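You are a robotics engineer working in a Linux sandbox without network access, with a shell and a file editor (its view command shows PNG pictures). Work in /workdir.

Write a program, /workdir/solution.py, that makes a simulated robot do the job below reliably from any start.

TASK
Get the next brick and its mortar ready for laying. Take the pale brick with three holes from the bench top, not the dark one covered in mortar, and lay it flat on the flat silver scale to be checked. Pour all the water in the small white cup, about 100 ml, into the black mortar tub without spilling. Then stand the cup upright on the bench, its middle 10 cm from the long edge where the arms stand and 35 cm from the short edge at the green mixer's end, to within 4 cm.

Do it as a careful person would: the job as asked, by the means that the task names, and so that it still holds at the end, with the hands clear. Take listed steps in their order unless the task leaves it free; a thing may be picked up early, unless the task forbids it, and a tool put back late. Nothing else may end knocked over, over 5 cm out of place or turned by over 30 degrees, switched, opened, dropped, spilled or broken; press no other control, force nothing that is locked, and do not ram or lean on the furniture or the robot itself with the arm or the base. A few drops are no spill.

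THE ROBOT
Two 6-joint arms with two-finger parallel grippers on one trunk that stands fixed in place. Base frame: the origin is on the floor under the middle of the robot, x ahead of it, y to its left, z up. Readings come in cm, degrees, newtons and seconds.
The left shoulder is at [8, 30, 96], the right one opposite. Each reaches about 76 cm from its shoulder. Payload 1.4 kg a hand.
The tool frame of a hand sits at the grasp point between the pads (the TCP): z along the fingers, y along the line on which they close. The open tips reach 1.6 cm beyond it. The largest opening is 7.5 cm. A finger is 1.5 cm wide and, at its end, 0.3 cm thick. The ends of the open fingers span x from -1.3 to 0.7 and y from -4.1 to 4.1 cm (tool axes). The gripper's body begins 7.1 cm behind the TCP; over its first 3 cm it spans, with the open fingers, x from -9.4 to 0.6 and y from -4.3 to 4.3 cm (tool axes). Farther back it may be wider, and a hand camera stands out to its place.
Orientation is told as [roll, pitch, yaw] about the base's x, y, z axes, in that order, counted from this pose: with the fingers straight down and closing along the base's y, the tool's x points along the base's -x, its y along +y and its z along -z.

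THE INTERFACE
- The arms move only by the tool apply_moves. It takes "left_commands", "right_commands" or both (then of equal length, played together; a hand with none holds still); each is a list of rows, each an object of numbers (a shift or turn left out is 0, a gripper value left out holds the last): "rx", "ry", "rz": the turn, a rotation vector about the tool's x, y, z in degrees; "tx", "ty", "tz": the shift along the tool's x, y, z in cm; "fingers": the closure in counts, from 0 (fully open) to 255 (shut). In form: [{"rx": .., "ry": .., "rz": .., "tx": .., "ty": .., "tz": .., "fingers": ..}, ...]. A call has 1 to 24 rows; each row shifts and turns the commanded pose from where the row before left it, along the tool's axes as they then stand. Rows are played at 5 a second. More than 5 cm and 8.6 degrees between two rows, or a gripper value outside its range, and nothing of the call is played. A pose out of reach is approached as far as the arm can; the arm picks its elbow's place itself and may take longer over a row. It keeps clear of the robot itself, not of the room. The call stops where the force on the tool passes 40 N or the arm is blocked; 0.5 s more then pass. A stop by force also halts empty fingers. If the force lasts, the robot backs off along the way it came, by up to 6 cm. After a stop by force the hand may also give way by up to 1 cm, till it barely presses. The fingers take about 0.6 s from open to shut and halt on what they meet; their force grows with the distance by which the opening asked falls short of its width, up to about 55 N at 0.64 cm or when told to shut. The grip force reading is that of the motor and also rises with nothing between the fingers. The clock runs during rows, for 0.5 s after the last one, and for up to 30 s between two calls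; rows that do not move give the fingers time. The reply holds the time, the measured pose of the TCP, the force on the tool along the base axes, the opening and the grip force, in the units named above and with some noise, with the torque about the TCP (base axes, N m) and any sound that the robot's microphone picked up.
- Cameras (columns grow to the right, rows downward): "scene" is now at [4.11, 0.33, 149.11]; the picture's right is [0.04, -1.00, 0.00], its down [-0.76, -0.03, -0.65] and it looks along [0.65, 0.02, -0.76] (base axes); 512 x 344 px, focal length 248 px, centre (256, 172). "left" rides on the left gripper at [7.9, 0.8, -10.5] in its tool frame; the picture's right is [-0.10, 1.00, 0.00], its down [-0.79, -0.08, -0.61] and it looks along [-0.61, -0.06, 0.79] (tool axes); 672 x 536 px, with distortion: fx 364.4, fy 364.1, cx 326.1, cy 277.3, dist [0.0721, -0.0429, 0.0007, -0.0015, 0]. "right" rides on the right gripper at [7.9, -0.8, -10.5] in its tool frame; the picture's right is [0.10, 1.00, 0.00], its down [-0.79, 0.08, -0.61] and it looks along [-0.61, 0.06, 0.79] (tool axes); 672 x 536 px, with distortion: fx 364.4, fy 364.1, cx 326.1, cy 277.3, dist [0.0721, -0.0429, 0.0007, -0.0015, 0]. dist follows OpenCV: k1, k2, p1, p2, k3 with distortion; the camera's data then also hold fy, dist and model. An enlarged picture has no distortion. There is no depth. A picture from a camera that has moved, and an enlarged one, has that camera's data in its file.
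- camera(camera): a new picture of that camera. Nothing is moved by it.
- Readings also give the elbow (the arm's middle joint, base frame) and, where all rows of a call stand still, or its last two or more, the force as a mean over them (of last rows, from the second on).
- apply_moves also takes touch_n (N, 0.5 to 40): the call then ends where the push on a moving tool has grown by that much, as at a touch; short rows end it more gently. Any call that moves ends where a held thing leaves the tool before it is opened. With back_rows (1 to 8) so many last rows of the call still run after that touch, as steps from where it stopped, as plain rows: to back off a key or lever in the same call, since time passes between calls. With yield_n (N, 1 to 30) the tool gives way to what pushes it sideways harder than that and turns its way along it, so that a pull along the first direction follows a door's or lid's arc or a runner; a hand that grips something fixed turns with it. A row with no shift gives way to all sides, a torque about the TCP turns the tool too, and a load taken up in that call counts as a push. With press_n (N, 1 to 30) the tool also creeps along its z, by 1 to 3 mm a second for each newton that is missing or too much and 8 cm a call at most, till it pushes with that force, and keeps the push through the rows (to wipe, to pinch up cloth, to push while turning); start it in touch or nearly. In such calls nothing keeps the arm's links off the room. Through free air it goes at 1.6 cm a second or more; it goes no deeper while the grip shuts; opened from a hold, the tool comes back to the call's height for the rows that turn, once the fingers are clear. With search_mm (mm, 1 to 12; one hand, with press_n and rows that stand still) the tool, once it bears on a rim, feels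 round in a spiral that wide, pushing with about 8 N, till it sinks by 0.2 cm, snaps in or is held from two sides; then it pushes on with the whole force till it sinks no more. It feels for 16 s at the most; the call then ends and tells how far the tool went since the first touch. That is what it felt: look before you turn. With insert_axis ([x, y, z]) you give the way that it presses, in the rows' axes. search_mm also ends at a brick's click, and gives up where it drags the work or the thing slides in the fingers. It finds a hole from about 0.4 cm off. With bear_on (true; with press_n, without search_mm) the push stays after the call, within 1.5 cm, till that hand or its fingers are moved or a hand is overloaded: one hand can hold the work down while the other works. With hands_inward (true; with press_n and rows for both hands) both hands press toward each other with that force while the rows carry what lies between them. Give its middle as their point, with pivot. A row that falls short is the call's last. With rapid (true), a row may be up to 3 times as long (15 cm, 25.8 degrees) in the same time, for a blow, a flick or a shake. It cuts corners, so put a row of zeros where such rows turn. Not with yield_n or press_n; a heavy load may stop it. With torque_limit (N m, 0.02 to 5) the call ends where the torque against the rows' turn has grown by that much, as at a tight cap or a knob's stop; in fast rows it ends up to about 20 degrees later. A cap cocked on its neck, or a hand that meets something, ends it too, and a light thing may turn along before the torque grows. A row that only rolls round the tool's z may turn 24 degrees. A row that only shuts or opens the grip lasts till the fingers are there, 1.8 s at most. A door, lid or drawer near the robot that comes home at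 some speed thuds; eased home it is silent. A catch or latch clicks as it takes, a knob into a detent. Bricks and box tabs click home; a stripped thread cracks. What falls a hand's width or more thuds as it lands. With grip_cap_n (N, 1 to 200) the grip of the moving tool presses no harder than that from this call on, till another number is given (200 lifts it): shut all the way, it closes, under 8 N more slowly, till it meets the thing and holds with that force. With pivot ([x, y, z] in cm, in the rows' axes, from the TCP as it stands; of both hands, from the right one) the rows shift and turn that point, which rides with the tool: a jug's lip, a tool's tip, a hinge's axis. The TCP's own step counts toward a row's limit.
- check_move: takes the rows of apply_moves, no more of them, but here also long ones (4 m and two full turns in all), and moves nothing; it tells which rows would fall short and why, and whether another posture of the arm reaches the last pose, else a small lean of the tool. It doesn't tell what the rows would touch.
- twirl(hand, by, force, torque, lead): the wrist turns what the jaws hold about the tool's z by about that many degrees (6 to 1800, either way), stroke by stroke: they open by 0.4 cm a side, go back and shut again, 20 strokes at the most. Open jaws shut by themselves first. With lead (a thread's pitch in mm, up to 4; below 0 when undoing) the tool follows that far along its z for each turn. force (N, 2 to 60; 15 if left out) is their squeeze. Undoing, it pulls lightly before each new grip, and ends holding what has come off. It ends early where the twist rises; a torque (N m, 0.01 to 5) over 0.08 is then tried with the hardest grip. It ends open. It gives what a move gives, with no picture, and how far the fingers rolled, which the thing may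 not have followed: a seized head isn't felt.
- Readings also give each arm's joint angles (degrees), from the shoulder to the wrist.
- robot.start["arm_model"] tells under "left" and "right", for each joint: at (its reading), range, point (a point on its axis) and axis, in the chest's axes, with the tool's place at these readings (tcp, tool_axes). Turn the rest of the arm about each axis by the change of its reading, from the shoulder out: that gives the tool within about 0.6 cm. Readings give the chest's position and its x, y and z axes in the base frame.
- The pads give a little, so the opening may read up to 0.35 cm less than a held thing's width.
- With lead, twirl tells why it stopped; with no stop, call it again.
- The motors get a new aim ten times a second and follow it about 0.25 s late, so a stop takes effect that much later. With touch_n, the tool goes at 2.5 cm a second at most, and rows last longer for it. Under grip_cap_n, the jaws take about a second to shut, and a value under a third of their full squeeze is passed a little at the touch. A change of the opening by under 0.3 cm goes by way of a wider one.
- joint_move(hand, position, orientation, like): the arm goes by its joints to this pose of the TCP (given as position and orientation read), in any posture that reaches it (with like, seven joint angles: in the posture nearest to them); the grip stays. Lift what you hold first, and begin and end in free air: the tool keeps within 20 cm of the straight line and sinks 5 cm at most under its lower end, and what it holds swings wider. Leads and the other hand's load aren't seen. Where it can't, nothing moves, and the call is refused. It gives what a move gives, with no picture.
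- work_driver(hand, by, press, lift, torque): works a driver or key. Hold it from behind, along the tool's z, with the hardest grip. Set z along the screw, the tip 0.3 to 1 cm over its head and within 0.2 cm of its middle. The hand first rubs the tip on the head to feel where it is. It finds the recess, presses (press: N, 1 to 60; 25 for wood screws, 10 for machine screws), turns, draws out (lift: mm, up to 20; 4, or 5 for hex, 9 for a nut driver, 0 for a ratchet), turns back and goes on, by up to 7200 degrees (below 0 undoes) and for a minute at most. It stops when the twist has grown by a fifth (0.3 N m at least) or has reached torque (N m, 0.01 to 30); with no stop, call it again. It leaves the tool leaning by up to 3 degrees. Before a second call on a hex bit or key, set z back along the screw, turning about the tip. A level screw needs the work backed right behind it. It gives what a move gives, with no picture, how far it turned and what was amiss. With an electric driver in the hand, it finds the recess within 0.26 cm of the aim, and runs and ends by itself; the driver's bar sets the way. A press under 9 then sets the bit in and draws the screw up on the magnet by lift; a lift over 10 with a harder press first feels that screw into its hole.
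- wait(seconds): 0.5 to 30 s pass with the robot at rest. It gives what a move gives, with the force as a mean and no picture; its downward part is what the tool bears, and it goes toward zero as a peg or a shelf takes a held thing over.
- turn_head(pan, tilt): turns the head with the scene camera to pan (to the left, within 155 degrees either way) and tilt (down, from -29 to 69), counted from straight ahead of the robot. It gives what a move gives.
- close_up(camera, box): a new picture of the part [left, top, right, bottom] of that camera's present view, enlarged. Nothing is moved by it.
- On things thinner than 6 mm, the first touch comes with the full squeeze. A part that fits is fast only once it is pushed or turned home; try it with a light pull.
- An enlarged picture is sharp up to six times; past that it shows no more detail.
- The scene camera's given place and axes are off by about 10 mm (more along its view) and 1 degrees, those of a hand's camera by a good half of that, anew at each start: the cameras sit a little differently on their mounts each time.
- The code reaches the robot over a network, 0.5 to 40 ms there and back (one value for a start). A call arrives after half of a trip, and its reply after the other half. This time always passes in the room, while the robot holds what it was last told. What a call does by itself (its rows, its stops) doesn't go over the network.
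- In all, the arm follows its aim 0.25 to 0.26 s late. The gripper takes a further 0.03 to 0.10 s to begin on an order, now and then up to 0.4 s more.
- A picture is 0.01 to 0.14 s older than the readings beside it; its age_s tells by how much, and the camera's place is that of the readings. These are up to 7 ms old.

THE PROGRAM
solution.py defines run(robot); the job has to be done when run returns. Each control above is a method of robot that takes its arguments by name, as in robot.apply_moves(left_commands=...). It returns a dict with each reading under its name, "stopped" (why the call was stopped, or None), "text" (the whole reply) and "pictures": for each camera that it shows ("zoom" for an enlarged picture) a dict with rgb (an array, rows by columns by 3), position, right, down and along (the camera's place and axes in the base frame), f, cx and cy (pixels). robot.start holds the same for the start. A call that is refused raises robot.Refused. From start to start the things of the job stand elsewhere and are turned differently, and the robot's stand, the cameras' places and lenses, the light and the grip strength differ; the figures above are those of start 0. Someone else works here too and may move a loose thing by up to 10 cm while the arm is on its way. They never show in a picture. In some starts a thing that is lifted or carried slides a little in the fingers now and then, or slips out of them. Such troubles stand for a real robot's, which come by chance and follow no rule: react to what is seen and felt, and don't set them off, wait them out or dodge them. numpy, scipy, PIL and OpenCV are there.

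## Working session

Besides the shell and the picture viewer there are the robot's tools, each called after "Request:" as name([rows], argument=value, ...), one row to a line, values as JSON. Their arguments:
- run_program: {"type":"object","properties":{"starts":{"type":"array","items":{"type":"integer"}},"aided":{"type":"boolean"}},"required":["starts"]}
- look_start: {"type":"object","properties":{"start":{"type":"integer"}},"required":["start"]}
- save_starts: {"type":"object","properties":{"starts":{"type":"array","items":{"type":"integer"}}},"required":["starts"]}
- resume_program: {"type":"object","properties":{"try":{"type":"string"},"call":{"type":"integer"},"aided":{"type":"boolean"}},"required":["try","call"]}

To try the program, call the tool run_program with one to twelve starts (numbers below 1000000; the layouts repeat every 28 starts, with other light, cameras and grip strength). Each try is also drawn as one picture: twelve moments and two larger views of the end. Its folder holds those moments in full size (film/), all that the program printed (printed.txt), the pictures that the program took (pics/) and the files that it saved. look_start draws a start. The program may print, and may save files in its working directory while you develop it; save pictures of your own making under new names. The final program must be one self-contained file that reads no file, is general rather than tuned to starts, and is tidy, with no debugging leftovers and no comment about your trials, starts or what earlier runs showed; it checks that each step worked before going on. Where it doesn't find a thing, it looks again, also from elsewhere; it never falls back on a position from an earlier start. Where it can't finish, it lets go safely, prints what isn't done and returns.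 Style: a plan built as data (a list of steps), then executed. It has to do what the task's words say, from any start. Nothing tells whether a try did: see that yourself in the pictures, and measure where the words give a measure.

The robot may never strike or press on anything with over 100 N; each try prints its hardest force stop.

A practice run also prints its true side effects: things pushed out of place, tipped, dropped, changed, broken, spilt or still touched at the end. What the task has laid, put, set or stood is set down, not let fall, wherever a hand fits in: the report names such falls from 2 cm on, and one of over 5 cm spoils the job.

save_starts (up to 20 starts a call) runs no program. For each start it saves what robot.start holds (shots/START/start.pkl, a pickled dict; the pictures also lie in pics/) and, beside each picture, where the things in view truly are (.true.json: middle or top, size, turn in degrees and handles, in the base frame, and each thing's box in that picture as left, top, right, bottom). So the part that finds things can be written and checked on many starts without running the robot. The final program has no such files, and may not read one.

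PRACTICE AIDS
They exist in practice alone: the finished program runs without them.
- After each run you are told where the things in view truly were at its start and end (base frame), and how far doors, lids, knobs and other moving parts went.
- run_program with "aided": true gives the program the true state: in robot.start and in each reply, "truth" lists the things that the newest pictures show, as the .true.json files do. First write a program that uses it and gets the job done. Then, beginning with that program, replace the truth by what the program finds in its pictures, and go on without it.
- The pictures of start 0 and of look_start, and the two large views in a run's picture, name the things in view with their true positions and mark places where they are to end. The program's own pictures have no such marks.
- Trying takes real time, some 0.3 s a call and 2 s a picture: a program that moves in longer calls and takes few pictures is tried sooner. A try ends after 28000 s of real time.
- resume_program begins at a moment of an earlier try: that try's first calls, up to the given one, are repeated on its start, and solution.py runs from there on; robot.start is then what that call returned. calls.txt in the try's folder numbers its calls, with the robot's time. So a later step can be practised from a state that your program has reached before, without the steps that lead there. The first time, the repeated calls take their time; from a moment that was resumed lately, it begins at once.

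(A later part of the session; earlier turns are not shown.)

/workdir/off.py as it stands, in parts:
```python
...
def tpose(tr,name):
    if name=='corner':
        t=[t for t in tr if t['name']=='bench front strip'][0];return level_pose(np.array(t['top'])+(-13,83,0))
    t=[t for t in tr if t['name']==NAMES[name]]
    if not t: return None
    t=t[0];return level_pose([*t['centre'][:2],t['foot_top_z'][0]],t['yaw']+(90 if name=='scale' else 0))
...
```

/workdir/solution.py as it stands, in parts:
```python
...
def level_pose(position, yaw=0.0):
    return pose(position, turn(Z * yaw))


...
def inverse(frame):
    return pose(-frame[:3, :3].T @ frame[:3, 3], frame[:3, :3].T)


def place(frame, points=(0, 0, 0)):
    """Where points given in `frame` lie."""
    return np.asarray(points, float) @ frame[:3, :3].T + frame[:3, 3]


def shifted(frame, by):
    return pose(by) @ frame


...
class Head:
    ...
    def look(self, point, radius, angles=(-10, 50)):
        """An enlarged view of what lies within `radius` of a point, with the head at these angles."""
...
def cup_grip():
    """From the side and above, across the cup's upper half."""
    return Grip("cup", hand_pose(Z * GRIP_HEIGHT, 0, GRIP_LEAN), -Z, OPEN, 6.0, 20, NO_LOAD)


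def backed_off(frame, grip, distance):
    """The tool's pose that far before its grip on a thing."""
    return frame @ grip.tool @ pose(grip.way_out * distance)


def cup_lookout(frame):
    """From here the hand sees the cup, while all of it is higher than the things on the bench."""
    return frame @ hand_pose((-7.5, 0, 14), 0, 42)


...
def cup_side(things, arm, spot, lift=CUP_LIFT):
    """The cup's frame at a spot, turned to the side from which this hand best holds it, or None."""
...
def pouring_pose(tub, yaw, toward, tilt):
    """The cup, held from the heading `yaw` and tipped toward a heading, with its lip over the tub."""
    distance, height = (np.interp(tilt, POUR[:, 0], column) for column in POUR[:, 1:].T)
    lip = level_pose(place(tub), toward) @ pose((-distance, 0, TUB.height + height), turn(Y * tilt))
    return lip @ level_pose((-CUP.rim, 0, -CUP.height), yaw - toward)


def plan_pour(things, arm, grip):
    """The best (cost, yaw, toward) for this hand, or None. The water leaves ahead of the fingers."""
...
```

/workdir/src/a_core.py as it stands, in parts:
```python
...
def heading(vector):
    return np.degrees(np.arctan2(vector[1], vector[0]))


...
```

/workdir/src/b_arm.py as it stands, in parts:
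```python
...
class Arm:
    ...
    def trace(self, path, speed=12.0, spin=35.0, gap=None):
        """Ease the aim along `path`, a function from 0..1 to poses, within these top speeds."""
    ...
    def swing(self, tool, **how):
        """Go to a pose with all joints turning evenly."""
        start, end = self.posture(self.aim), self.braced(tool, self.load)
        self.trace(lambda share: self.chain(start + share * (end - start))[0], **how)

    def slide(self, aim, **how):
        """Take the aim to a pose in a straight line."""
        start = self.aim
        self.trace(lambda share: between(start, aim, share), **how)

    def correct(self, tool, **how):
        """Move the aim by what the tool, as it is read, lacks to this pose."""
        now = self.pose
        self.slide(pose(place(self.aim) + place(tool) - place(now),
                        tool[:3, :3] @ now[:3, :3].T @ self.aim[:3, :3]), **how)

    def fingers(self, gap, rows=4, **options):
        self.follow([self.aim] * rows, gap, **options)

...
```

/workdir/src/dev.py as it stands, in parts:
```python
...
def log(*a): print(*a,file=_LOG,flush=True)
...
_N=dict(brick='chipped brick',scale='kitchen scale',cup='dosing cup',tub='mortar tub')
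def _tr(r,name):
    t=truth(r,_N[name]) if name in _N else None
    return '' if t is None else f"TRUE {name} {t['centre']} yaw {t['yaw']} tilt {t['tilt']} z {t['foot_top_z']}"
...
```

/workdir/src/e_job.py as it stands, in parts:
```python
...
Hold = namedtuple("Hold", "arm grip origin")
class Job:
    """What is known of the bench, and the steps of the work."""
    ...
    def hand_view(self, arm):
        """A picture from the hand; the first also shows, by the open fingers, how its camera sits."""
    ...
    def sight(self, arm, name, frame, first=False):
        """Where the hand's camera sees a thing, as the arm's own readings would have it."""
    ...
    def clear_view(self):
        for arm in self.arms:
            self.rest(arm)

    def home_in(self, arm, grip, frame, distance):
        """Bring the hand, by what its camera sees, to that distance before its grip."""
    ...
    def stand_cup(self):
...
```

```bash
cd /workdir; cat src/d_plan.py src/e_job.py src/dev.py exp.py
```

```text
# ------------------------------------------------------------------- choosing grips and ways
# `things` maps "brick", "scale", "cup", "tub" and "corner" to their poses.

CUP_PLACE = np.array([10.0, -35.0, 0.0])    # from the bench's corner
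BRICK_WEIGHT = 15.0
BRICK_LIFT, CUP_LIFT = 4.0, 11.5
GRIP_HEIGHT, GRIP_LEAN = 5.7, 60.0          # of the hand on the cup
# The cup's tilt, and its lip's distance from the tub's middle and height over the tub's rim.
POUR = np.array([(32, 4.5, 9.0), (52, 3.5, 6.0), (90, 2.5, 5.0), (112, 2.0, 5.5)])

# tool: the tool's pose on the thing; way_out: in the tool frame; entry and width: of the jaws
Grip = namedtuple("Grip", "name tool way_out entry width force load")


def brick_grip(quarter, side, lean):
    """One finger in the middle hole, the other in the next hole or on the long face."""
    on_web = quarter % 2 == 1
    width = HOLE_PITCH - 2 * HOLE_RADIUS if on_web else BRICK[1] / 2 - HOLE_RADIUS
    spot = (-0.3, side * (HOLE_RADIUS + width / 2), BRICK[2] - 0.5)
    tool = level_pose(Z * 0, 90 * quarter) @ hand_pose(spot, 0, lean)
    load = Load(BRICK_WEIGHT, place(inverse(tool), Z * BRICK[2] / 2))
    return Grip("brick", tool, turn(Y * min(lean, 20)) @ -Z, width + 2.2, width, 200, load)


def cup_grip():
    """From the side and above, across the cup's upper half."""
    return Grip("cup", hand_pose(Z * GRIP_HEIGHT, 0, GRIP_LEAN), -Z, OPEN, 6.0, 20, NO_LOAD)


def backed_off(frame, grip, distance):
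    """The tool's pose that far before its grip on a thing."""
    return frame @ grip.tool @ pose(grip.way_out * distance)


def cup_lookout(frame):
    """From here the hand sees the cup, while all of it is higher than the things on the bench."""
    return frame @ hand_pose((-7.5, 0, 14), 0, 42)


def distance_to(points, frame, size, radius=0.0):
    """Signed distance to an upright block with rounded sides that reaches down without end."""
    local = place(inverse(frame), points)
    beyond = abs(local[..., :2]) - np.array(size[:2]) / 2
    aside = length(np.maximum(beyond, 0)) + np.minimum(beyond.max(-1), 0) - radius
    both = np.stack([aside, local[..., 2] - size[2]], -1)
    return length(np.maximum(both, 0)) + np.minimum(both.max(-1), 0)


def clearance(things, centres, radii, ignore=()):
    """The least gap between these spheres and what is on the bench.

    The back of the bench and the mixer's corner count as taken.
    """
    corner = things["corner"]
    blocks = {"brick": (things["brick"], BRICK), "scale": (things["scale"], SCALE),
              "cup": (things["cup"], (0, 0, CUP.height), CUP.rim),
              "tub": (things["tub"], (0, 0, TUB.height), TUB.rim),
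              "bench": (corner @ pose((50, -100, 0)), (100, 200, 0)),
              "back": (corner @ pose((80.5, -100, 0)), (100, 200, 9)),
              "jug": (corner @ pose((79.5, -40, 0)), (100, 80, 14.5)),
              "mixer": (corner @ pose((77, -13, 0)), (100, 26, 60))}
    return min((distance_to(centres, *block) - radii).min()
               for name, block in blocks.items() if name not in ignore)


def brick_spheres(frame):
    rim = np.vstack([corners(BRICK), *(side[:, 0] for side in rectangle(Z * 0, BRICK, 2.5))])
    return place(frame, rim), 0.0


def cup_spheres(frame):
    return place(frame, np.vstack([ring(radius, around(180, 30)) + Z * height for radius, height in
                                   np.linspace((CUP.foot, 0), (CUP.rim, CUP.height), 5)])), 0.0


def lack(have, want):
    return max(0.0, want - have)


def carry_path(start, end, count=7):
    return [between(start, end, share) for share in np.linspace(0, 1, count)]


def brick_places(things):
    """Level places on the scale with their costs, the best first."""
    scale, places = things["scale"], []
    for x, y, yaw in grid(around(2, 1), around(2, 1), np.arange(0, 180, 10)):
        spot = level_pose((x, y, SCALE[2]), yaw)
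        to_button = distance_to(BUTTON, spot, BRICK) - BUTTON_RADIUS
        room = clearance(things, *brick_spheres(scale @ spot), ignore=("brick", "scale", "bench", "back"))
        if to_button > 1.5 and room > -1:
            overhang = distance_to(place(spot, corners(BRICK)), pose(), SCALE).max()
            cost = (0.4 * (x * x + y * y) + lack(to_button, 2.5) + 2 * lack(room, 2.5) ** 2
                    + lack(-overhang, 0) + 0.5 * lack(distance_to(DISPLAY, spot, BRICK), 2))
            places.append((cost, scale @ spot))
    return sorted(places, key=lambda option: option[0])


def brick_way_cost(things, arm, grip, start, end):
    """What speaks against carrying the brick like this; infinite where the arm cannot do it."""
    start, end = (shifted(frame, Z * (BENCH_HEIGHT + BRICK_LIFT - frame[2, 3])) for frame in (start, end))
    path = carry_path(start, end)
    if any(arm.leeway(frame @ grip.tool, grip.load) < 4 for frame in path[::-1]):
        return np.inf
    rooms = [clearance(things, *brick_spheres(frame), ignore=("brick", "scale", "bench")) for frame in path]
    return 3 * lack(min(rooms), min(2, rooms[0], rooms[-1])) ** 2 + length(turn_vector(inverse(start) @ end)) / 60


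def best_brick_place(things, arm, grip, start, places, bound=np.inf):
    """The cheapest of the places that this grip can bring the brick to, as (cost, pose)."""
    best = (bound, None)
    for cost, spot in places:
        if cost >= best[0]:
            break
        spot = min((spot, spot @ level_pose(Z * 0, 180)),
                   key=lambda frame: abs(arm.posture(frame @ grip.tool)[5]))
        if min(arm.leeway(shifted(spot, Z * 2) @ grip.tool), arm.leeway(backed_off(spot, grip, 5))) > 4:
            cost += brick_way_cost(things, arm, grip, start, spot)
            if cost < best[0]:
                best = (cost, spot)
    return best


def brick_grips(things, arms, lift=BRICK_LIFT):
    """The grips within reach as (cost, arm, grip), the best first."""
    brick, options = things["brick"], []
    for arm, quarter, side, lean in product(arms, range(4), (1, -1), range(8, 45, 4)):
        grip = brick_grip(quarter, side, lean)
        tools = [backed_off(brick, grip, 0), backed_off(brick, grip, 7)]
        if min(map(arm.leeway, tools)) < 12:
            continue
        leeway = arm.leeway(shifted(brick, Z * lift) @ grip.tool, grip.load)
        room = clearance(things, *arm.spheres(tools[0], grip.entry), ignore=("brick",))
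        if leeway > 6 and room > 0.5:
            cost = ((lean - 20) / 8) ** 2 + lack(leeway, 25) / 4 + lack(room, 2) + (quarter % 2 == 0)
            options.append((cost, arm, grip))
    return sorted(options, key=lambda option: option[0])


def plan_brick(things, arms):
    """The best (cost, arm, grip, place) to bring the brick onto the scale in one go, or None."""
    best, places = None, brick_places(things)
    for cost, arm, grip in brick_grips(things, arms):
        bound = best[0] - cost if best else np.inf
        more, spot = best_brick_place(things, arm, grip, things["brick"], places, bound)
        if spot is not None:
            best = (cost + more, arm, grip, spot)
    return best


def cup_side(things, arm, spot, lift=CUP_LIFT):
    """The cup's frame at a spot, turned to the side from which this hand best holds it, or None."""
    grip, options = cup_grip(), []
    for swerve in around(60, 10):
        frame = level_pose(spot, heading(spot - arm.root) + swerve)
        tools = [backed_off(frame, grip, 0), backed_off(frame, grip, 6.5), cup_lookout(frame),
                 shifted(frame, Z * lift) @ grip.tool]
        leeway = min(map(arm.leeway, tools))
        room = min(clearance(things, *arm.spheres(tool), ignore=("cup",)) for tool in tools)
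        if leeway > 8 and room > 0.3:
            options.append((lack(leeway, 25) / 8 + lack(room, 2.5) ** 2 + abs(swerve) / 60, frame))
    return min(options, key=lambda option: option[0])[1] if options else None


def pouring_pose(tub, yaw, toward, tilt):
    """The cup, held from the heading `yaw` and tipped toward a heading, with its lip over the tub."""
    distance, height = (np.interp(tilt, POUR[:, 0], column) for column in POUR[:, 1:].T)
    lip = level_pose(place(tub), toward) @ pose((-distance, 0, TUB.height + height), turn(Y * tilt))
    return lip @ level_pose((-CUP.rim, 0, -CUP.height), yaw - toward)


def plan_pour(things, arm, grip):
    """The best (cost, yaw, toward) for this hand, or None. The water leaves ahead of the fingers."""
    tub, options = things["tub"], []
    for swerve, aside in product(around(50, 10), (-75, -65, -55, -45, 45, 55, 65, 75)):
        yaw = heading(place(tub) - arm.root) + swerve
        cups = [pouring_pose(tub, yaw, yaw + aside, tilt) for tilt in np.linspace(*POUR[[0, -1], 0], 6)]
        leeway = min(arm.leeway(cup @ grip.tool) for cup in cups)
        if leeway < 3:
            continue
        room = min(min(clearance(things, *arm.spheres(cup @ grip.tool, grip.width), ignore=("cup",)),
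                       clearance(things, *cup_spheres(cup), ignore=("cup", "tub"))) for cup in cups)
        if room > 0.5:
            cost = lack(leeway, 15) / 6 + lack(room, 3) ** 2 + abs(swerve) / 100 + abs(abs(aside) - 55) / 40
            options.append((cost, yaw, yaw + aside))
    return min(options, default=None)


# ----------------------------------------------------------------------------------- the job

# yaws: the turns to try; step: of the search; sure: the least agreement that counts as seen
Kind = namedtuple("Kind", "shape yaws step sure")
KINDS = {"tub": Kind(tub_outline, [0], 1.0, 0.62),
         "scale": Kind(scale_outline, range(0, 360, 6), 1.0, 0.62),
         "brick": Kind(brick_outline, range(0, 180, 10), 0.7, 0.66),
         "cup": Kind(cup_outline, [0], 0.6, 0.66),
         "corner": Kind(corner_outline, range(-12, 13, 3), 1.0, 0.72)}
Hold = namedtuple("Hold", "arm grip origin")


class Job:
    """What is known of the bench, and the steps of the work."""

    def __init__(self, robot):
        self.robot = robot
        self.arms = [Arm(robot, "left"), Arm(robot, "right")]
        self.head = Head(robot, self.arms)
        self.things, self.mounts = {}, {}
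        self.hold, self.poured = None, False

    # ---- looking

    def spot(self, view, name, middle, reach):
        """The best match for a thing that stands within reach of a point, with its agreement."""
        kind = KINDS[name]
        guesses = [level_pose((*middle[:2], BENCH_HEIGHT), yaw) for yaw in kind.yaws]
        slack = (2, 2, 0 if name == "corner" else 1.5, 0, 0, 10 if len(guesses) > 1 else 0)
        return view.find(kind.shape, guesses, (reach, reach, 0), kind.step, slack)

    def sweep(self, names):
        """Search the bench for these things; returns the best view of each."""
        best = {}
        for angles, ys in (((-10, 50), (15, -15, -45)), ((-35, 48), (-30, -60, -85)), ((25, 48), (0, 30, 55))):
            for y in ys:
                missing = [name for name in names if name not in best or best[name][0] < KINDS[name].sure + 0.12]
                if not missing:
                    break
                middle = (52, y, BENCH_HEIGHT + 3)
                view = self.head.look(middle, 22, angles)
                for name in missing:
                    frame, score = self.spot(view, name, middle, 21)
                    if score > max(KINDS[name].sure, best.get(name, [0])[0]):
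                        best[name], self.things[name] = (score, view), frame
            if len(best) == len(names):
                return {name: view for name, (_, view) in best.items()}
        raise Setback("cannot see the " + " or the ".join(name for name in names if name not in best))

    def survey(self):
        views = self.sweep(["tub", "scale", "brick", "cup"])
        sightings = [(view, KINDS[name].shape, self.things[name]) for name, view in views.items()]
        middle = np.mean([place(self.things[name]) for name in views], axis=0) + Z * 3
        for angles in ((-35, 66), (-30, 34), (22, 66), (25, 40)):
            view = self.head.look(middle, 24, angles)
            for name in views:
                kind = KINDS[name]
                frame, score = view.find(kind.shape, [self.things[name]], (5, 5, 0), kind.step, (2, 2, 1.5, 1, 1, 3))
                if score > kind.sure:
                    sightings.append((view, kind.shape, frame))
        if self.head.calibrate(sightings) > 1:
            raise Setback("the views of the bench do not agree")
        self.find_corner()
        self.locate(*views)

    def find_corner(self):
        for angles, y in (((25, 40), 55), ((45, 45), 75), ((15, 60), 35)):
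            view = self.head.look((46, y, BENCH_HEIGHT), 30, angles)
            frame, score = self.spot(view, "corner", (38, y + 5), 26)
            if score > KINDS["corner"].sure:
                self.things["corner"] = frame
                return
        raise Setback("cannot see the bench's corner")

    def glance(self, name, view=None):
        """Look for a thing near where it was; if it is seen, note where it is."""
        kind, old = KINDS[name], self.things[name]
        view = view or self.head.look(place(old) + Z * 3, 20)
        frame, score = self.spot(view, name, place(old), 13)
        if score < kind.sure:
            return False
        if name != "brick":
            frame = shifted(frame, (place(frame) - place(view.camera)) * (frame[2, 3] - BENCH_HEIGHT) / (view.camera[2, 3] - frame[2, 3]))
            frame = view.fit(kind.shape, frame, (1, 1, 0, 0, 0, 3 if len(kind.yaws) > 1 else 0), 0.4)[0]
        self.things[name] = frame
        return True

    def locate(self, *names):
        lost = [name for name in names if not self.glance(name)]
        if lost:
            self.sweep(lost)

    def hand_view(self, arm):
        """A picture from the hand; the first also shows, by the open fingers, how its camera sits."""
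        view, tool = View(self.robot.camera(camera=arm.side)["pictures"][arm.side]), arm.pose
        if arm not in self.mounts:
            frame, score = view.find(fingers_outline, [tool], (2, 2, 2), 0.25, (0.6, 0.6, 0.6, 0.5, 0.5, 0.5))
            if score < 0.55:
                raise Setback(f"the {arm.side} camera does not see its fingers")
            self.mounts[arm] = inverse(frame) @ view.camera
        view.camera = tool @ self.mounts[arm]
        return view

    def sight(self, arm, name, frame, first=False):
        """Where the hand's camera sees a thing, as the arm's own readings would have it."""
        view, tool, shape = self.hand_view(arm), arm.pose, KINDS[name].shape
        spin = name == "brick"
        if first:
            guesses = [tool @ pose(axes=turn(skew)) @ inverse(tool) @ frame for skew in grid(*[around(4, 4)] * 3)]
            seen, score = view.find(shape, guesses, (2, 2, 1), 0.5, (1, 1, 1, 4, 4, 4 * spin))
        else:
            seen, score = view.find(shape, [frame], (1.2, 1.2, 1.2), 0.3, (1, 1, 1, 0.7, 0.7, 0.7 * spin))
        if score < 0.5:
            raise Setback(f"the {name} is not before the hand")
        return seen if spin else seen @ level_pose(Z * 0, heading((inverse(seen) @ frame)[:, 0]))

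    # ---- moving

    def rest(self, arm):
        if arm.pose[2, 3] < BENCH_HEIGHT + 12:
            yaw = heading(-arm.pose[:, 0] + arm.pose[:, 2])
            arm.slide(hand_pose((*place(arm.pose)[:2], BENCH_HEIGHT + 14), yaw, 8), speed=20)
        arm.swing(arm.rest_pose(), speed=22, spin=40, gap=OPEN)

    def clear_view(self):
        for arm in self.arms:
            self.rest(arm)

    def home_in(self, arm, grip, frame, distance):
        """Bring the hand, by what its camera sees, to that distance before its grip."""
        arm.slide(backed_off(frame, grip, distance), speed=8, gap=grip.entry)
        for _ in range(4):
            frame = self.sight(arm, grip.name, frame)
            miss = place(inverse(backed_off(frame, grip, distance)) @ arm.pose)
            if abs(miss[1]) < 0.2 and length(np.cross(miss, grip.way_out)) < 0.35:
                break
            arm.correct(backed_off(frame, grip, distance), speed=4)
        return frame

    def take_brick(self):
        plan = plan_brick(self.things, self.arms)
        _, arm, grip, _ = plan
        brick = self.things["brick"]
        arm.swing(backed_off(brick, grip, 7.5), speed=20)
        brick = self.sight(arm, "brick", brick, first=True)
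        brick = self.home_in(arm, grip, brick, 3.2)
        for distance in (1.5, 0.3, -0.3):
            arm.correct(backed_off(brick, grip, distance), speed=3)
        brick = self.sight(arm, "brick", brick)
        arm.fingers(0, grip_cap_n=grip.force)
        grip = grip._replace(tool=inverse(brick) @ arm.pose)
        self.hold = Hold(arm, grip, brick)
        arm.load = grip.load
        arm.swing(shifted(brick, Z * BRICK_LIFT) @ grip.tool, speed=5)
        self.sight(arm, "brick", arm.pose @ inverse(grip.tool), first=True)
        arm.correct(shifted(brick, Z * BRICK_LIFT) @ grip.tool, speed=3)

    def lay_brick(self):
        arm, grip, origin = self.hold
        grip = grip._replace(tool=inverse(self.things["brick"]) @ origin @ grip.tool)
        start = self.things["brick"]
        _, spot = best_brick_place(self.things, arm, grip, start, brick_places(self.things))
        a, b = (shifted(frame, Z * (BENCH_HEIGHT + BRICK_LIFT - frame[2, 3])) for frame in (start, spot))
        arm.trace(lambda share: arm.aim_for(between(a, b, share) @ grip.tool), speed=8, spin=20)
        self.sight(arm, "brick", arm.pose @ inverse(self.hold.grip.tool), first=True)
        self.glance("scale")
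        arm.swing(spot @ grip.tool, speed=3)
        arm.load = NO_LOAD
        arm.swing(spot @ grip.tool, speed=4)
        arm.fingers(grip.entry)
        self.hold = None
        arm.slide(arm.aim @ pose(grip.way_out * 5), speed=6)
        arm.swing(arm.rest_pose(), speed=22, spin=40, gap=OPEN)
        self.locate("brick")

    def take_cup(self):
        self.locate("cup", "tub")
        grip = cup_grip()
        arm = self.arms[0]
        cup = cup_side(self.things, arm, place(self.things["cup"]))
        self.things["cup"] = cup
        arm.swing(cup_lookout(cup), speed=20)
        cup = self.sight(arm, "cup", cup, first=True)
        cup = self.home_in(arm, grip, cup, 6.5)
        cup = self.home_in(arm, grip, cup, 2.8)
        arm.correct(backed_off(cup, grip, 0), speed=4)
        arm.correct(backed_off(cup, grip, 0), speed=4)
        arm.fingers(0, 7, grip_cap_n=grip.force)
        cup = self.sight(arm, "cup", cup)
        self.hold = Hold(arm, grip._replace(tool=inverse(cup) @ arm.pose), cup)
        arm.slide(shifted(arm.aim, Z * CUP_LIFT), speed=7)
        self.sight(arm, "cup", arm.pose @ inverse(self.hold.grip.tool))

    def pour(self):
        arm, grip, origin = self.hold
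        grip = grip._replace(tool=inverse(level_pose(place(origin), heading(origin[:, 0]))) @ origin @ grip.tool)
        self.glance("tub")
        _, yaw, toward = plan_pour(self.things, arm, grip)
        tub = self.things["tub"]

        def tip(a, b, spin):
            arm.trace(lambda share: pouring_pose(tub, yaw, toward, a + share * (b - a)) @ grip.tool, speed=8, spin=spin)
        above = arm.aim
        arm.slide(pouring_pose(tub, yaw, toward, 32) @ grip.tool, speed=8, spin=18)
        self.glance("tub")
        for a, b in ((32, 50), (50, 65), (65, 80), (80, 95), (95, 112)):
            tip(a, b, 8)
            self.head.look(place(tub) + Z * 12, 16)
            self.hand_view(arm)
        tip(112, 32, 30)
        arm.slide(above, speed=12)

    def stand_cup(self):
        arm, grip, origin = self.hold
        grip = grip._replace(tool=inverse(self.things["cup"]) @ origin @ grip.tool)
        spot = cup_side(self.things, arm, place(self.things["corner"], CUP_PLACE))
        arm.slide(shifted(spot, Z * CUP_LIFT) @ grip.tool)
        arm.slide(shifted(spot, Z * 2) @ grip.tool)
        for _ in range(4):
            arm.slide(shifted(arm.aim, -Z), speed=3)
        arm.fingers(OPEN)
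        arm.slide(arm.aim @ pose(grip.way_out * 6.5), speed=6)
        arm.slide(cup_lookout(spot))
        self.rest(arm)
        self.locate("cup")


# ---- development helpers
import pickle, json
np.set_printoptions(precision=2,suppress=True,linewidth=220)
_LOG=open('log.txt','w')
def log(*a): print(*a,file=_LOG,flush=True)
def truth(r,name):
    for t in r.get('truth',[]):
        if t['name']==name: return t
def report(s,tag=''):
    P=s.pose
    log(tag,s.side[0],s.reply['t'],'p',P[:3,3],'err',P[:3,3]-s.aim[:3,3],'dq',(s.posture(P)-s.posture(s.aim)).round(1),'F',s.reply[s.side+'_wrist_force'],'gap',s.gap,s.reply[s.side+'_grip_force'],s.reply['stopped'] or '',[ (k,v) for k,v in s.reply.items() if not k.startswith(('left_','right_','chest','head','left joints','right joints')) and k not in('stopped','text','t','truth','pictures')] or '')
import time
_N=dict(brick='chipped brick',scale='kitchen scale',cup='dosing cup',tub='mortar tub')
def _tr(r,name):
    t=truth(r,_N[name]) if name in _N else None
    return '' if t is None else f"TRUE {name} {t['centre']} yaw {t['yaw']} tilt {t['tilt']} z {t['foot_top_z']}"
def _ps(T): return f"{place(T)} yaw {heading(T[:,0]):.1f} up {np.degrees(T[:2,2]).round(1)}"
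def _wrap(cls,name,after):
    old=getattr(cls,name)
    def new(self,*a,**k):
        try: r=old(self,*a,**k)
        except Setback as e:
            after(self,e,*a,**k);raise
        after(self,r,*a,**k);return r
    setattr(cls,name,new)
_J={}
_wrap(Job,'__init__',lambda s,r,*a:_J.update(job=s))
def _fol(s,r,*a,**k):
    report(s,'   mv');h=_J['job'].hold if 'job' in _J else None
    if h and h.arm is s and 'truth' in s.reply: log('        ',_tr(s.reply,h.grip.name))
_wrap(Arm,'follow',_fol)
_wrap(View,'find',lambda s,r,shape,*a,**k:log('  find',shape.__name__[:-8],'%.2f'%r[1],_ps(r[0])) if r[1]>.45 or len(_J['job'].things)>4 else None)
_wrap(Head,'calibrate',lambda s,r,x:log('calib',len(x),r,place(s.mount),turn_vector(s.mount)))
_wrap(Job,'sight',lambda s,r,arm,name,*a,**k:log('  tool in thing',place(inverse(r)@arm.pose),'lean %.1f roll %.1f'%(180-tilt_of(inverse(r)@arm.pose),np.degrees((inverse(r)@arm.pose)[2,1]))) if not isinstance(r,Exception) else None)
def run(robot):
    j=Job(robot)
    for f in (j.clear_view,j.survey,j.take_brick,j.lay_brick,j.take_cup,j.pour,j.stand_cup):
        log('==',f.__name__);f()
```

```bash
cd /workdir; ls runs; ls runs/007_start0 runs/007_start0/film; cat off.py mont.py; d=runs/007_start0; sed -n '/take_brick/,$p' $d/log.txt | sed 's/  */ /g' | cut -c1-200
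```

```text
002_start0
003_start0
004_start12
005_start28
006_start29
006_start30
006_start31
006_start33
006_start34
006_start35
006_start36
006_start37
006_start38
006_start41
007_start0
runs/007_start0:
calls.txt
film
film.png
log.txt
pics
printed.txt
solution.py

runs/007_start0/film:
00_0s.png
01_7s.png
02_24s.png
03_30s.png
04_43s.png
05_49s.png
06_64s.png
07_71s.png
08_88s.png
09_93s.png
10_105s.png
11_105s.png
import pickle,glob,types,time,sys,os
import numpy as np
from mont import mont
src=''.join(open(f).read() for f in sorted(glob.glob('/workdir/src/[a-z]_*.py')))
exec(src)
np.set_printoptions(precision=2,suppress=True,linewidth=220)
def datasets(pat='runs/*/data.pkl'):
    for f in sorted(glob.glob('/workdir/'+pat)):
        yield f.split('/')[-2],pickle.load(open(f,'rb'))
NAMES=dict(brick='chipped brick',scale='kitchen scale',cup='dosing cup',tub='mortar tub')
def tpose(tr,name):
    if name=='corner':
        t=[t for t in tr if t['name']=='bench front strip'][0];return level_pose(np.array(t['top'])+(-13,83,0))
    t=[t for t in tr if t['name']==NAMES[name]]
    if not t: return None
    t=t[0];return level_pose([*t['centre'][:2],t['foot_top_z'][0]],t['yaw']+(90 if name=='scale' else 0))
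def overlay(v,items,base=None):
    im=np.clip(v.rgb,0,255).astype(np.uint8).copy()
    im[v.clear==0]=im[v.clear==0]//2+np.array([0,0,60],np.uint8)
    for shape,T in items:
        for p in v.project(place(T,v.outline(shape,T)[:,0])):
            if np.abs(p).max()<3000: cv2.circle(im,tuple(int(round(x*16)) for x in p),16,(255,0,0),-1,cv2.LINE_AA,4)
    return im
import sys
from PIL import Image
def mont(files,out='/tmp/m.png',cols=3,scale=1.0):
    ims=[Image.open(f).convert('RGB') if isinstance(f,str) else Image.fromarray(f) for f in files]
    ims=[im.resize((int(im.width*scale),int(im.height*scale)),Image.LANCZOS) for im in ims]
    w=max(i.width for i in ims);h=max(i.height for i in ims)
    cols=min(cols,len(ims));rows=(len(ims)+cols-1)//cols
    W=Image.new('RGB',(w*cols,h*rows))
    for i,im in enumerate(ims): W.paste(im,(w*(i%cols),h*(i//cols)))
    W.save(out)
if __name__=='__main__':
    mont(sys.argv[3:],cols=int(sys.argv[1]),scale=float(sys.argv[2]))
== take_brick
 mv r 42.9 p [ 56.02 -29.92 100.72] err [-0.14 -0.18 0.33] dq [-0. -0.7 0.4 -0.1 -0.6 -0.4] F [-3.1, 0.8, -1.7] gap 7.47 0.0 
 find fingers 0.93 [ 56.32 -29.66 101.04] yaw -156.0 up [28.3 11.5]
 find brick 0.76 [ 59.11 -31.11 88.22] yaw 111.9 up [-1.3 -1.7]
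 tool in thing [ 2.5 2.03 12.53] lean 30.3 roll -1.5
 mv r 45.7 p [ 57.04 -29.37 95.95] err [-0. -0.11 -0.51] dq [-0.1 0.6 -0. 0.1 -0.1 0.2] F [7.8, -1.0, 2.7] gap 4.3 0.0 
 find brick 0.60 [ 59.06 -31.19 88.25] yaw 111.8 up [-1.6 -1.8]
 tool in thing [2.58 0.92 7.69] lean 31.1 roll 0.1
 mv r 47.8 p [ 57.35 -29.15 94.8 ] err [ 0.02 -0.11 -0.55] dq [-0.1 0.8 -0.3 0.3 -0.1 0.2] F [4.2, -1.0, 1.2] gap 4.3 0.1 
 mv r 49.3 p [ 57.61 -29.02 94.3 ] err [ 0.04 -0.1 0.07] dq [-0.1 0.3 -0.7 0.6 0. 0. ] F [4.3, -1.0, 1.3] gap 4.3 0.0 
 mv r 51.0 p [ 57.69 -28.92 93.52] err [ 0.01 -0.06 0.49] dq [-0.1 -0.6 0.1 -0.1 0.2 -0. ] F [1.5, -0.7, 1.3] gap 4.3 0.0 
 find brick 0.59 [ 58.91 -31.2 88.19] yaw 111.7 up [-1.5 -2. ]
 tool in thing [2.69 0.09 5.28] lean 32.7 roll -0.4
 mv r 53.1 p [ 57.7 -28.95 93.49] err [ 0.02 -0.09 0.46] dq [-0.1 -0.6 0.1 -0.1 -0.1 0. ] F [-2.0, -1.3, 0.1] gap 2.2 55.4 
 mv r 56.6 p [ 55.87 -28.87 95.67] err [-3.46 0.16 -8.71] dq [-0. 5.7 4.2 6.5 0.1 -0.6] F [0.5, 0.6, -16.2] gap 2.21 55.1 
 TRUE brick [56.7, -31.3, 92.5] yaw 115.0 tilt 5 z [89.0, 96.0]
 find brick 0.58 [ 56.82 -31.12 90.24] yaw 112.5 up [ 2.6 -2. ]
 tool in thing [2.7 0.16 5.3 ] lean 31.4 roll -0.1
 mv r 59.5 p [ 57.26 -28.91 96.57] err [-3.9 0.2 -9.63] dq [-0. 5.7 4.2 8.7 0.2 -0.9] F [-3.3, 0.2, -17.7] gap 2.21 55.1 
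 TRUE brick [58.2, -31.4, 93.4] yaw 114.0 tilt 2 z [90.3, 96.5]
== lay_brick
 mv r 64.1 p [53.29 -8.97 96.58] err [-2.75 -4.1 -8.27] dq [-2. 4.6 3.8 9.3 -2. 0.3] F [-4.4, -7.0, -14.7] gap 2.21 54.5 
 TRUE brick [54.6, -12.3, 93.7] yaw 118.0 tilt 9 z [89.5, 98.0]
 find brick 0.60 [ 54.3 -11.72 91.45] yaw 114.8 up [2.2 4.7]
 tool in thing [2.61 0.13 5.3 ] lean 32.0 roll 0.2
 find scale 0.35 [ 45. -16.66 88.34] yaw 90.3 up [0. 0.]
 mv r 68.0 p [53.34 -7.8 94.88] err [-3.02 -3.09 -7.74] dq [-1.4 5.6 1. 10.6 -0.2 -0. ] F [9.7, 0.1, -5.7] gap 2.21 55.0 
 TRUE brick [54.6, -11.0, 91.9] yaw 119.0 tilt 7 z [88.0, 95.8]
 mv r 71.1 p [53.11 -7.96 93.94] err [-1.42 -2.95 -1.3 ] dq [-2.1 -0. 0.7 5.8 -0.5 -0.3] F [-0.8, -7.2, 0.5] gap 2.23 54.9 
 TRUE brick [54.4, -11.1, 91.1] yaw 118.0 tilt 3 z [88.0, 94.2]
 mv r 72.6 p [53.2 -8.47 93.94] err [-1.33 -3.46 -1.3 ] dq [-1.9 0. 0.5 6.3 -2.6 0.6] F [-4.2, -8.0, -0.4] gap 4.2 0.2 
 TRUE brick [54.4, -11.0, 90.8] yaw 118.0 tilt 0 z [88.0, 93.7]
 mv r 74.8 p [53.61 -5.86 99.1 ] err [ 0.19 -0.21 -0.97] dq [-0.1 1. 0.2 -0.2 -0.5 0.2] F [0.6, -0.5, -1.9] gap 4.22 0.1 
 mv r 79.3 p [ 22.23 -60.15 104.01] err [ 0.27 -0.14 0.01] dq [ 0.3 0.5 -0.5 0. -0. 0.2] F [3.4, -5.7, 4.6] gap 7.51 0.0 
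 find brick 0.29 [ 59.52 -20.47 87.63] yaw 115.8 up [0. 0.]
 find brick 0.46 [52.17 -6.29 87.72] yaw 118.1 up [0. 0.]
 find brick 0.84 [ 54.37 -10.91 88.02] yaw 117.9 up [0. 0.]
== take_cup
 find cup 0.88 [42.21 13.85 88.53] yaw 0.0 up [0. 0.]
 find tub 0.92 [60.26 25.98 87.98] yaw 0.0 up [0. 0.]
 mv l 87.7 p [ 35.77 17.12 102.09] err [0.06 0.11 0.09] dq [ 0.3 0.5 -0.9 1. -0.1 -0. ] F [2.8, 0.0, 2.5] gap 7.49 0.1 
 find fingers 0.91 [ 36.4 17.26 101.88] yaw 156.7 up [ 34.8 -15.1]
 find cup 0.80 [43.14 13.55 87.95] yaw -29.2 up [-1.3 -0.4]
 tool in thing [-7.92 0.53 14.28] lean 40.3 roll -1.0
 mv l 90.5 p [37.81 15.84 96.88] err [0.03 0.09 0.08] dq [ 0.2 0. -0.4 0.6 -0.1 0. ] F [0.5, 0.2, 2.3] gap 7.49 0.0 
 find cup 0.80 [42.98 13.69 88.21] yaw -23.6 up [-1.4 -0.6]
 tool in thing [-5.44 0.06 8.78] lean 59.7 roll -0.3
 mv l 92.8 p [40.13 14.82 95. ] err [-0.45 0.23 -0.26] dq [ 0.1 -0.8 0.7 0.8 -0.1 0.2] F [-3.2, 1.1, -0.6] gap 7.49 0.1 
 find cup 0.85 [42.9 13.71 88.2 ] yaw -23.7 up [-1.7 -0.6]
 tool in thing [-2.82 0.06 6.87] lean 59.1 roll -0.4
 mv l 94.7 p [40.66 14.51 95.47] err [-0.26 0.13 -0.02] dq [ 0. -0.7 0.4 0.4 0. 0.3] F [-1.7, 1.6, 0.6] gap 7.49 0.0 
 find cup 0.87 [42.89 13.71 88.21] yaw -23.7 up [-1.8 -0.7]
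 tool in thing [-2.18 0.01 7.31] lean 60.4 roll -0.1
 mv l 97.1 p [42.6 13.67 93.78] err [-0.37 0.16 -0.15] dq [ 0.1 -0.6 0.5 0.7 -0.1 0.3] F [-2.5, 1.6, 0.4] gap 7.49 0.1 
 mv l 98.4 p [42.81 13.54 93.97] err [-0.26 0.05 -0.1 ] dq [-0. -0.4 0.3 0.5 -0.1 0.2] F [-3.0, 1.5, 0.1] gap 7.49 0.0 
 mv l 101.8 p [42.9 13.58 94.07] err [-0.17 0.09 0. ] dq [ 0. -0.4 0.3 0.3 -0. 0. ] F [-2.5, 1.4, -0.4] gap 6.06 17.0 
 find cup 0.85 [42.94 13.79 88.23] yaw -23.7 up [-2. -1.2]
 tool in thing [ 0.19 -0.01 5.84] lean 60.4 roll -0.3
 mv l 105.3 p [ 42.73 13.7 104. ] err [-0.34 0.21 -1.57] dq [ 0.1 0.9 0.7 1.2 -0. -0. ] F [1.0, -0.5, -5.6] gap 6.13 17.0 
 TRUE cup [43.3, 13.7, 101.1] yaw -74.0 tilt 13 z [95.9, 106.2]
 find cup 0.38 [42.63 14.07 99.66] yaw -23.6 up [ 0.4 -2.2]
```

View /workdir/start0/pics/000_scene.png

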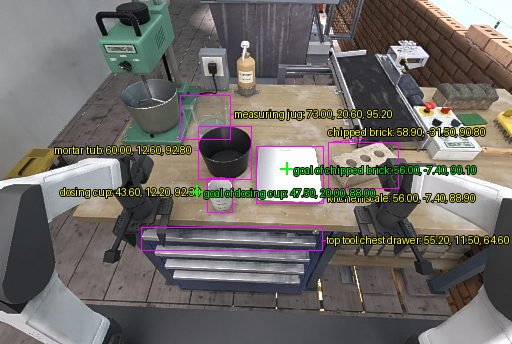

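```bash
cd /workdir; cat t5.py; cat > t7.py <<'E'
from off import *
import json
for s in range(14):
    tr={}
    for f in glob.glob(f'shots/{s}/pics/*.true.json'):
        j=json.load(open(f))
        for t in (j if isinstance(j,list) else j.get('things',j)): tr[t['name']]=t
    tr=list(tr.values())
    out=[]
    for n in ('brick','scale','tub','cup','corner'):
        try:
            T=tpose(tr,n); out.append(f"{n} {T[0,3]:.0f},{T[1,3]:.0f}"+(f"@{heading(T[:,0]):.0f}" if n in('brick','scale') else ''))
        except Exception as e: out.append(n+' ?')
    jug=[t for t in tr if t['name']=='measuring jug']
    print(s,' | '.join(out), jug[0]['centre'] if jug else '')
E
python3 t7.py
```

```text
from off import *
rb=types.SimpleNamespace(start=pickle.load(open('shots/0/start.pkl','rb')));arms=[Arm(rb,s) for s in('left','right')]
import json
def world(s):
    tr=json.load(open(f'shots/{s}/pics/000_scene.true.json'))['things'];return {k:tpose(tr,k) for k in [*NAMES,'corner']}
if __name__=='__main__':
  for s in range(14):
    th=world(s);t0=time.time();p=plan_brick(th,arms);out=f'{s}: '
    if p: c,a,g,sp=p;r=inverse(th['scale'])@sp;out+=f'{c:.1f} {a.side[0]} w{g.width:.1f} lean {180-tilt_of(g.tool):.0f} at {place(r)[:2].round()} {heading(r[:,0]):.0f}'
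    out+=' %.1fs'%(time.time()-t0)
    for a in arms:
        pp=plan_pour(th,a,cup_grip())
        out+=f" | {a.side[0]} cup {int(cup_side(th,a,place(th['cup'])) is not None)} goal {int(cup_side(th,a,place(th['corner'],CUP_PLACE)) is not None)} pour "+('-' if pp is None else f'{pp[0]:.1f} yaw {pp[1]:.0f} d {pp[2]-pp[1]:.0f}')
    print(out,'%.1fs'%(time.time()-t0))
0 brick 59,-32@114 | scale 56,-7@0 | tub 60,13 | cup 44,12 | corner 38,55 [73.0, 20.6, 95.2]
1 brick 48,-49@99 | scale 51,-18@0 | tub 55,2 | cup 37,9 | corner 32,55 [68.0, 9.8, 95.2]
2 brick 46,-54@72 | scale 56,-30@0 | tub 60,-10 | cup 42,-10 | corner 38,50 
3 brick 52,-35@49 | scale 56,-14@0 | tub 60,6 | cup 40,8 | corner 38,50 
4 brick 56,-41@123 | scale 56,-15@0 | tub 60,5 | cup 46,13 | corner 38,55 
5 brick 46,-30@-87 | scale 47,-9@177 | tub 55,12 | cup 41,8 | corner 32,55 [68.0, 19.5, 95.2]
6 brick 51,-32@165 | scale 56,-6@0 | tub 60,14 | cup 46,19 | corner 38,75 [73.0, 22.6, 95.2]
7 brick 56,-50@82 | scale 56,-20@0 | tub 56,1 | cup 41,1 | corner 38,55 
8 brick 47,-47@-106 | scale 56,-19@0 | tub 60,1 | cup 47,0 | corner 38,60 
9 brick 58,-42@52 | scale 50,-15@166 | tub 60,7 | cup 43,11 | corner 38,65 
10 brick 46,-33@-160 | scale 54,-12@0 | tub 58,8 | cup 41,6 | corner 32,55 [71.3, 16.0, 95.2]
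11 brick 48,-31@23 | scale 56,-10@0 | tub 60,10 | cup 44,10 | corner 38,75 
12 brick 52,-33@-91 | scale 56,-12@0 | tub 60,8 | cup 44,20 | corner 38,60 
13 brick 52,-47@3 | scale 56,-24@0 | tub 60,-4 | cup 44,-4 | corner 38,50 
```

View /workdir/runs/007_start0/film.png

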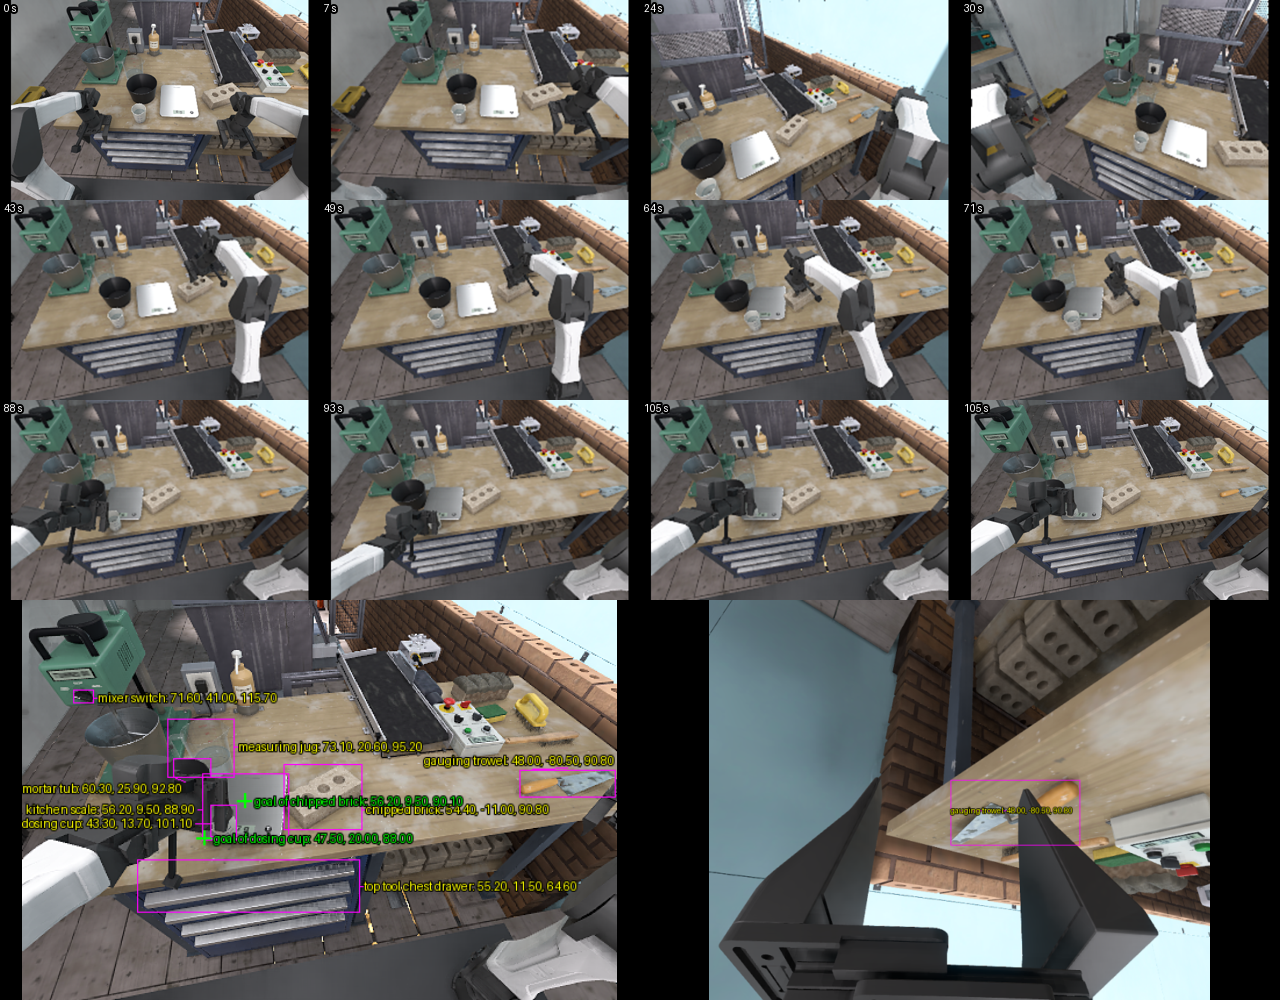

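```bash
cd /workdir; sed -i 's/^STIFFNESS = .*/STIFFNESS = np.array([140, 140, 140, 17.5, 17.5, 17.5])  # N cm per degree, shoulder to wrist/' src/b_arm.py
sed -i 's/range(-12, 13, 3), 1.0, 0.72/range(-12, 13, 3), 1.0, 0.6/' src/e_job.py
python3 t5.py
cat > exp.py <<'E'
def tthings(robot):
    tr=robot.start['truth'];th={}
    for k,n in _N.items():
        t=[t for t in tr if t['name']==n][0];th[k]=level_pose([*t['centre'][:2],88],t['yaw']+(90 if k=='scale' else 0))
    t=[t for t in tr if t['name']=='bench front strip'][0];th['corner']=level_pose(np.array(t['top'])+(-13,83,0))
    return th
def run(robot):
    j=Job(robot);j.clear_view();self=j
    j.things=tthings(robot)
    log([t for t in robot.start['truth'] if t['name'] in('dosing cup','mortar tub')])
    grip = cup_grip()
    arm = self.arms[0]
    cup = cup_side(self.things, arm, place(self.things["cup"]))
    self.things["cup"] = cup
    arm.swing(cup_lookout(cup), speed=20)
    log(_tr(arm.reply,'cup'))
    cup = self.sight(arm, "cup", cup, first=True)
    cup = self.home_in(arm, grip, cup, 6.5)
    cup = self.home_in(arm, grip, cup, 2.8)
    arm.correct(backed_off(cup, grip, 0), speed=4)
    arm.correct(backed_off(cup, grip, 0), speed=4)
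    arm.fingers(0, 7, grip_cap_n=grip.force)
    cup = self.sight(arm, "cup", cup)
    self.hold = Hold(arm, grip._replace(tool=inverse(cup) @ arm.pose), cup)
    for dz in (3,3,5.5):
        arm.slide(shifted(arm.aim, Z * dz), speed=7)
    self.hand_view(arm)
    arm, grip, origin = self.hold
    _, yaw, toward = plan_pour(self.things, arm, grip)
    log(yaw,toward)
    tub = self.things["tub"]
    def tip(a, b, spin):
        arm.trace(lambda share: pouring_pose(tub, yaw, toward, a + share * (b - a)) @ grip.tool, speed=8, spin=spin)
    above = arm.aim
    arm.slide(pouring_pose(tub, yaw, toward, 32) @ grip.tool, speed=8, spin=18)
    for a, b in ((32, 50), (50, 65), (65, 80), (80, 95), (95, 112)):
        tip(a, b, 8)
        self.head.look(place(tub) + Z * 12, 14)
        self.hand_view(arm)
    log([t for t in arm.reply['truth'] if t['name'] in('dosing cup','mortar tub')])
    tip(112, 32, 30)
    arm.slide(above, speed=12)
    self.hand_view(arm)
    j.stand_cup()
E
cat src/[a-e]_*.py src/dev.py exp.py > solution.py
```

```text
0: 3.6 r w2.1 lean 32 at [0. 0.] 120 0.4s | l cup 1 goal 1 pour 0.2 yaw -38 d -55 | r cup 1 goal 0 pour - 0.9s
1: 1.2 r w2.1 lean 28 at [0. 0.] 90 0.3s | l cup 1 goal 1 pour 0.2 yaw -10 d 55 | r cup 1 goal 1 pour 0.6 yaw 13 d -55 0.8s
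2: 1.4 r w2.1 lean 28 at [0. 0.] 90 0.4s | l cup 1 goal 1 pour - | r cup 1 goal 1 pour 0.2 yaw -0 d -55 0.8s
3: 3.0 r w2.1 lean 32 at [0. 0.] 90 0.4s | l cup 1 goal 1 pour 1.4 yaw -44 d -55 | r cup 1 goal 1 pour - 0.8s
4: 6.9 r w2.1 lean 40 at [0. 0.] 90 0.5s | l cup 1 goal 1 pour 1.6 yaw -35 d -65 | r cup 1 goal 0 pour - 0.8s
5: 0.4 r w2.1 lean 24 at [0. 0.] 90 0.3s | l cup 1 goal 1 pour 0.2 yaw -41 d -55 | r cup 1 goal 1 pour - 0.9s
6: 6.8 r w2.9 lean 32 at [-1.  1.] 180 0.6s | l cup 1 goal 1 pour 0.2 yaw -36 d -55 | r cup 1 goal 0 pour - 1.0s
7: 4.1 r w2.1 lean 36 at [0. 0.] 90 0.3s | l cup 1 goal 1 pour 0.2 yaw -50 d -55 | r cup 1 goal 0 pour 1.5 yaw 52 d 55 0.8s
8: 1.3 r w2.1 lean 28 at [0. 0.] -90 0.3s | l cup 1 goal 1 pour 1.6 yaw -18 d 65 | r cup 1 goal 0 pour 2.6 yaw 20 d -65 0.7s
9: 3.6 r w2.1 lean 32 at [0. 0.] -90 0.4s | l cup 1 goal 1 pour 1.0 yaw -3 d 55 | r cup 1 goal 0 pour - 0.8s
10: 13.3 r w2.9 lean 44 at [0. 0.] -100 0.6s | l cup 1 goal 1 pour 0.5 yaw 7 d 55 | r cup 1 goal 1 pour - 0.9s
11: 5.2 r w2.9 lean 32 at [1. 0.] -10 0.7s | l cup 1 goal 1 pour 0.2 yaw -41 d -55 | r cup 1 goal 0 pour - 1.1s
12: 1.6 r w2.1 lean 28 at [-1.  0.] -90 0.3s | l cup 1 goal 1 pour 0.4 yaw -2 d 55 | r cup 1 goal 0 pour - 0.7s
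13: 5.3 r w2.9 lean 28 at [-1.  1.] 0 0.4s | l cup 1 goal 1 pour - | r cup 1 goal 1 pour 1.6 yaw 16 d -65 0.7s
```

Request:
run_program(starts=[0], aided=true)

```text
start 0: the program ran to its end; ended at 82 s after 51 calls; force stops 0; side effects: none; picture: runs/008_start0/film.png
truly, at the start (base frame, cm): chipped brick middle [58.9, -31.5, 90.8], turned 114.0 degrees; kitchen scale middle [56.0, -7.4, 88.9], turned -90.0 degrees; dosing cup middle [43.6, 12.2, 92.3], turned -92.0 degrees; mortar tub middle [60.0, 12.6, 92.8], turned -90.0 degrees; bench front strip top [50.5, -28.0, 88.0], turned -90.0 degrees; kitchen scale tare button middle [47.3, -13.9, 89.9], slid to -0.0 (shut 0.0, open 0.2); top tool chest drawer middle [55.2, 11.5, 64.6], slid to 0.0 (shut 0.0, open 37.5); measuring jug middle [73.0, 20.6, 95.2], turned 90.0 degrees
truly, at the end (base frame, cm): chipped brick middle [58.9, -31.5, 90.8], turned 114.0 degrees; kitchen scale middle [56.0, -7.4, 88.9], turned -90.0 degrees; dosing cup middle [48.1, 19.3, 92.3], turned -87.0 degrees; mortar tub middle [60.0, 12.6, 92.8], turned -90.0 degrees; bench front strip top [50.5, -28.0, 88.0], turned -90.0 degrees; gauging trowel middle [48.0, -80.5, 90.8], turned -90.0 degrees
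truly, parts that move: kitchen scale tare button slides from 0 (shut) to 2 (open) mm: -0 at the start, -0 to -0 on the way, -0 at the end; top tool chest drawer slides from 0 (shut) to 375 (open) mm: 0 at the start, 0 to 0 on the way, 0 at the end; mixer switch turns from -60 (shut) to 60 (open) degrees: -60 at the start, -60 to -60 on the way, -60 at the end; second tool chest drawer slides from 0 (shut) to 375 (open) mm: 0 at the start, 0 to 0 on the way, 0 at the end; mixer paddle turns from 0 (shut) to 360 (open) degrees: -0 at the start, -0 to -0 on the way, -0 at the end; mixer head slides from 0 (shut) to 170 (open) mm: 0 at the start, 0 to 0 on the way, 0 at the end; plasticiser pump slides from 0 (shut) to 13 (open) mm: -0 at the start, -0 to -0 on the way, -0 at the end
```

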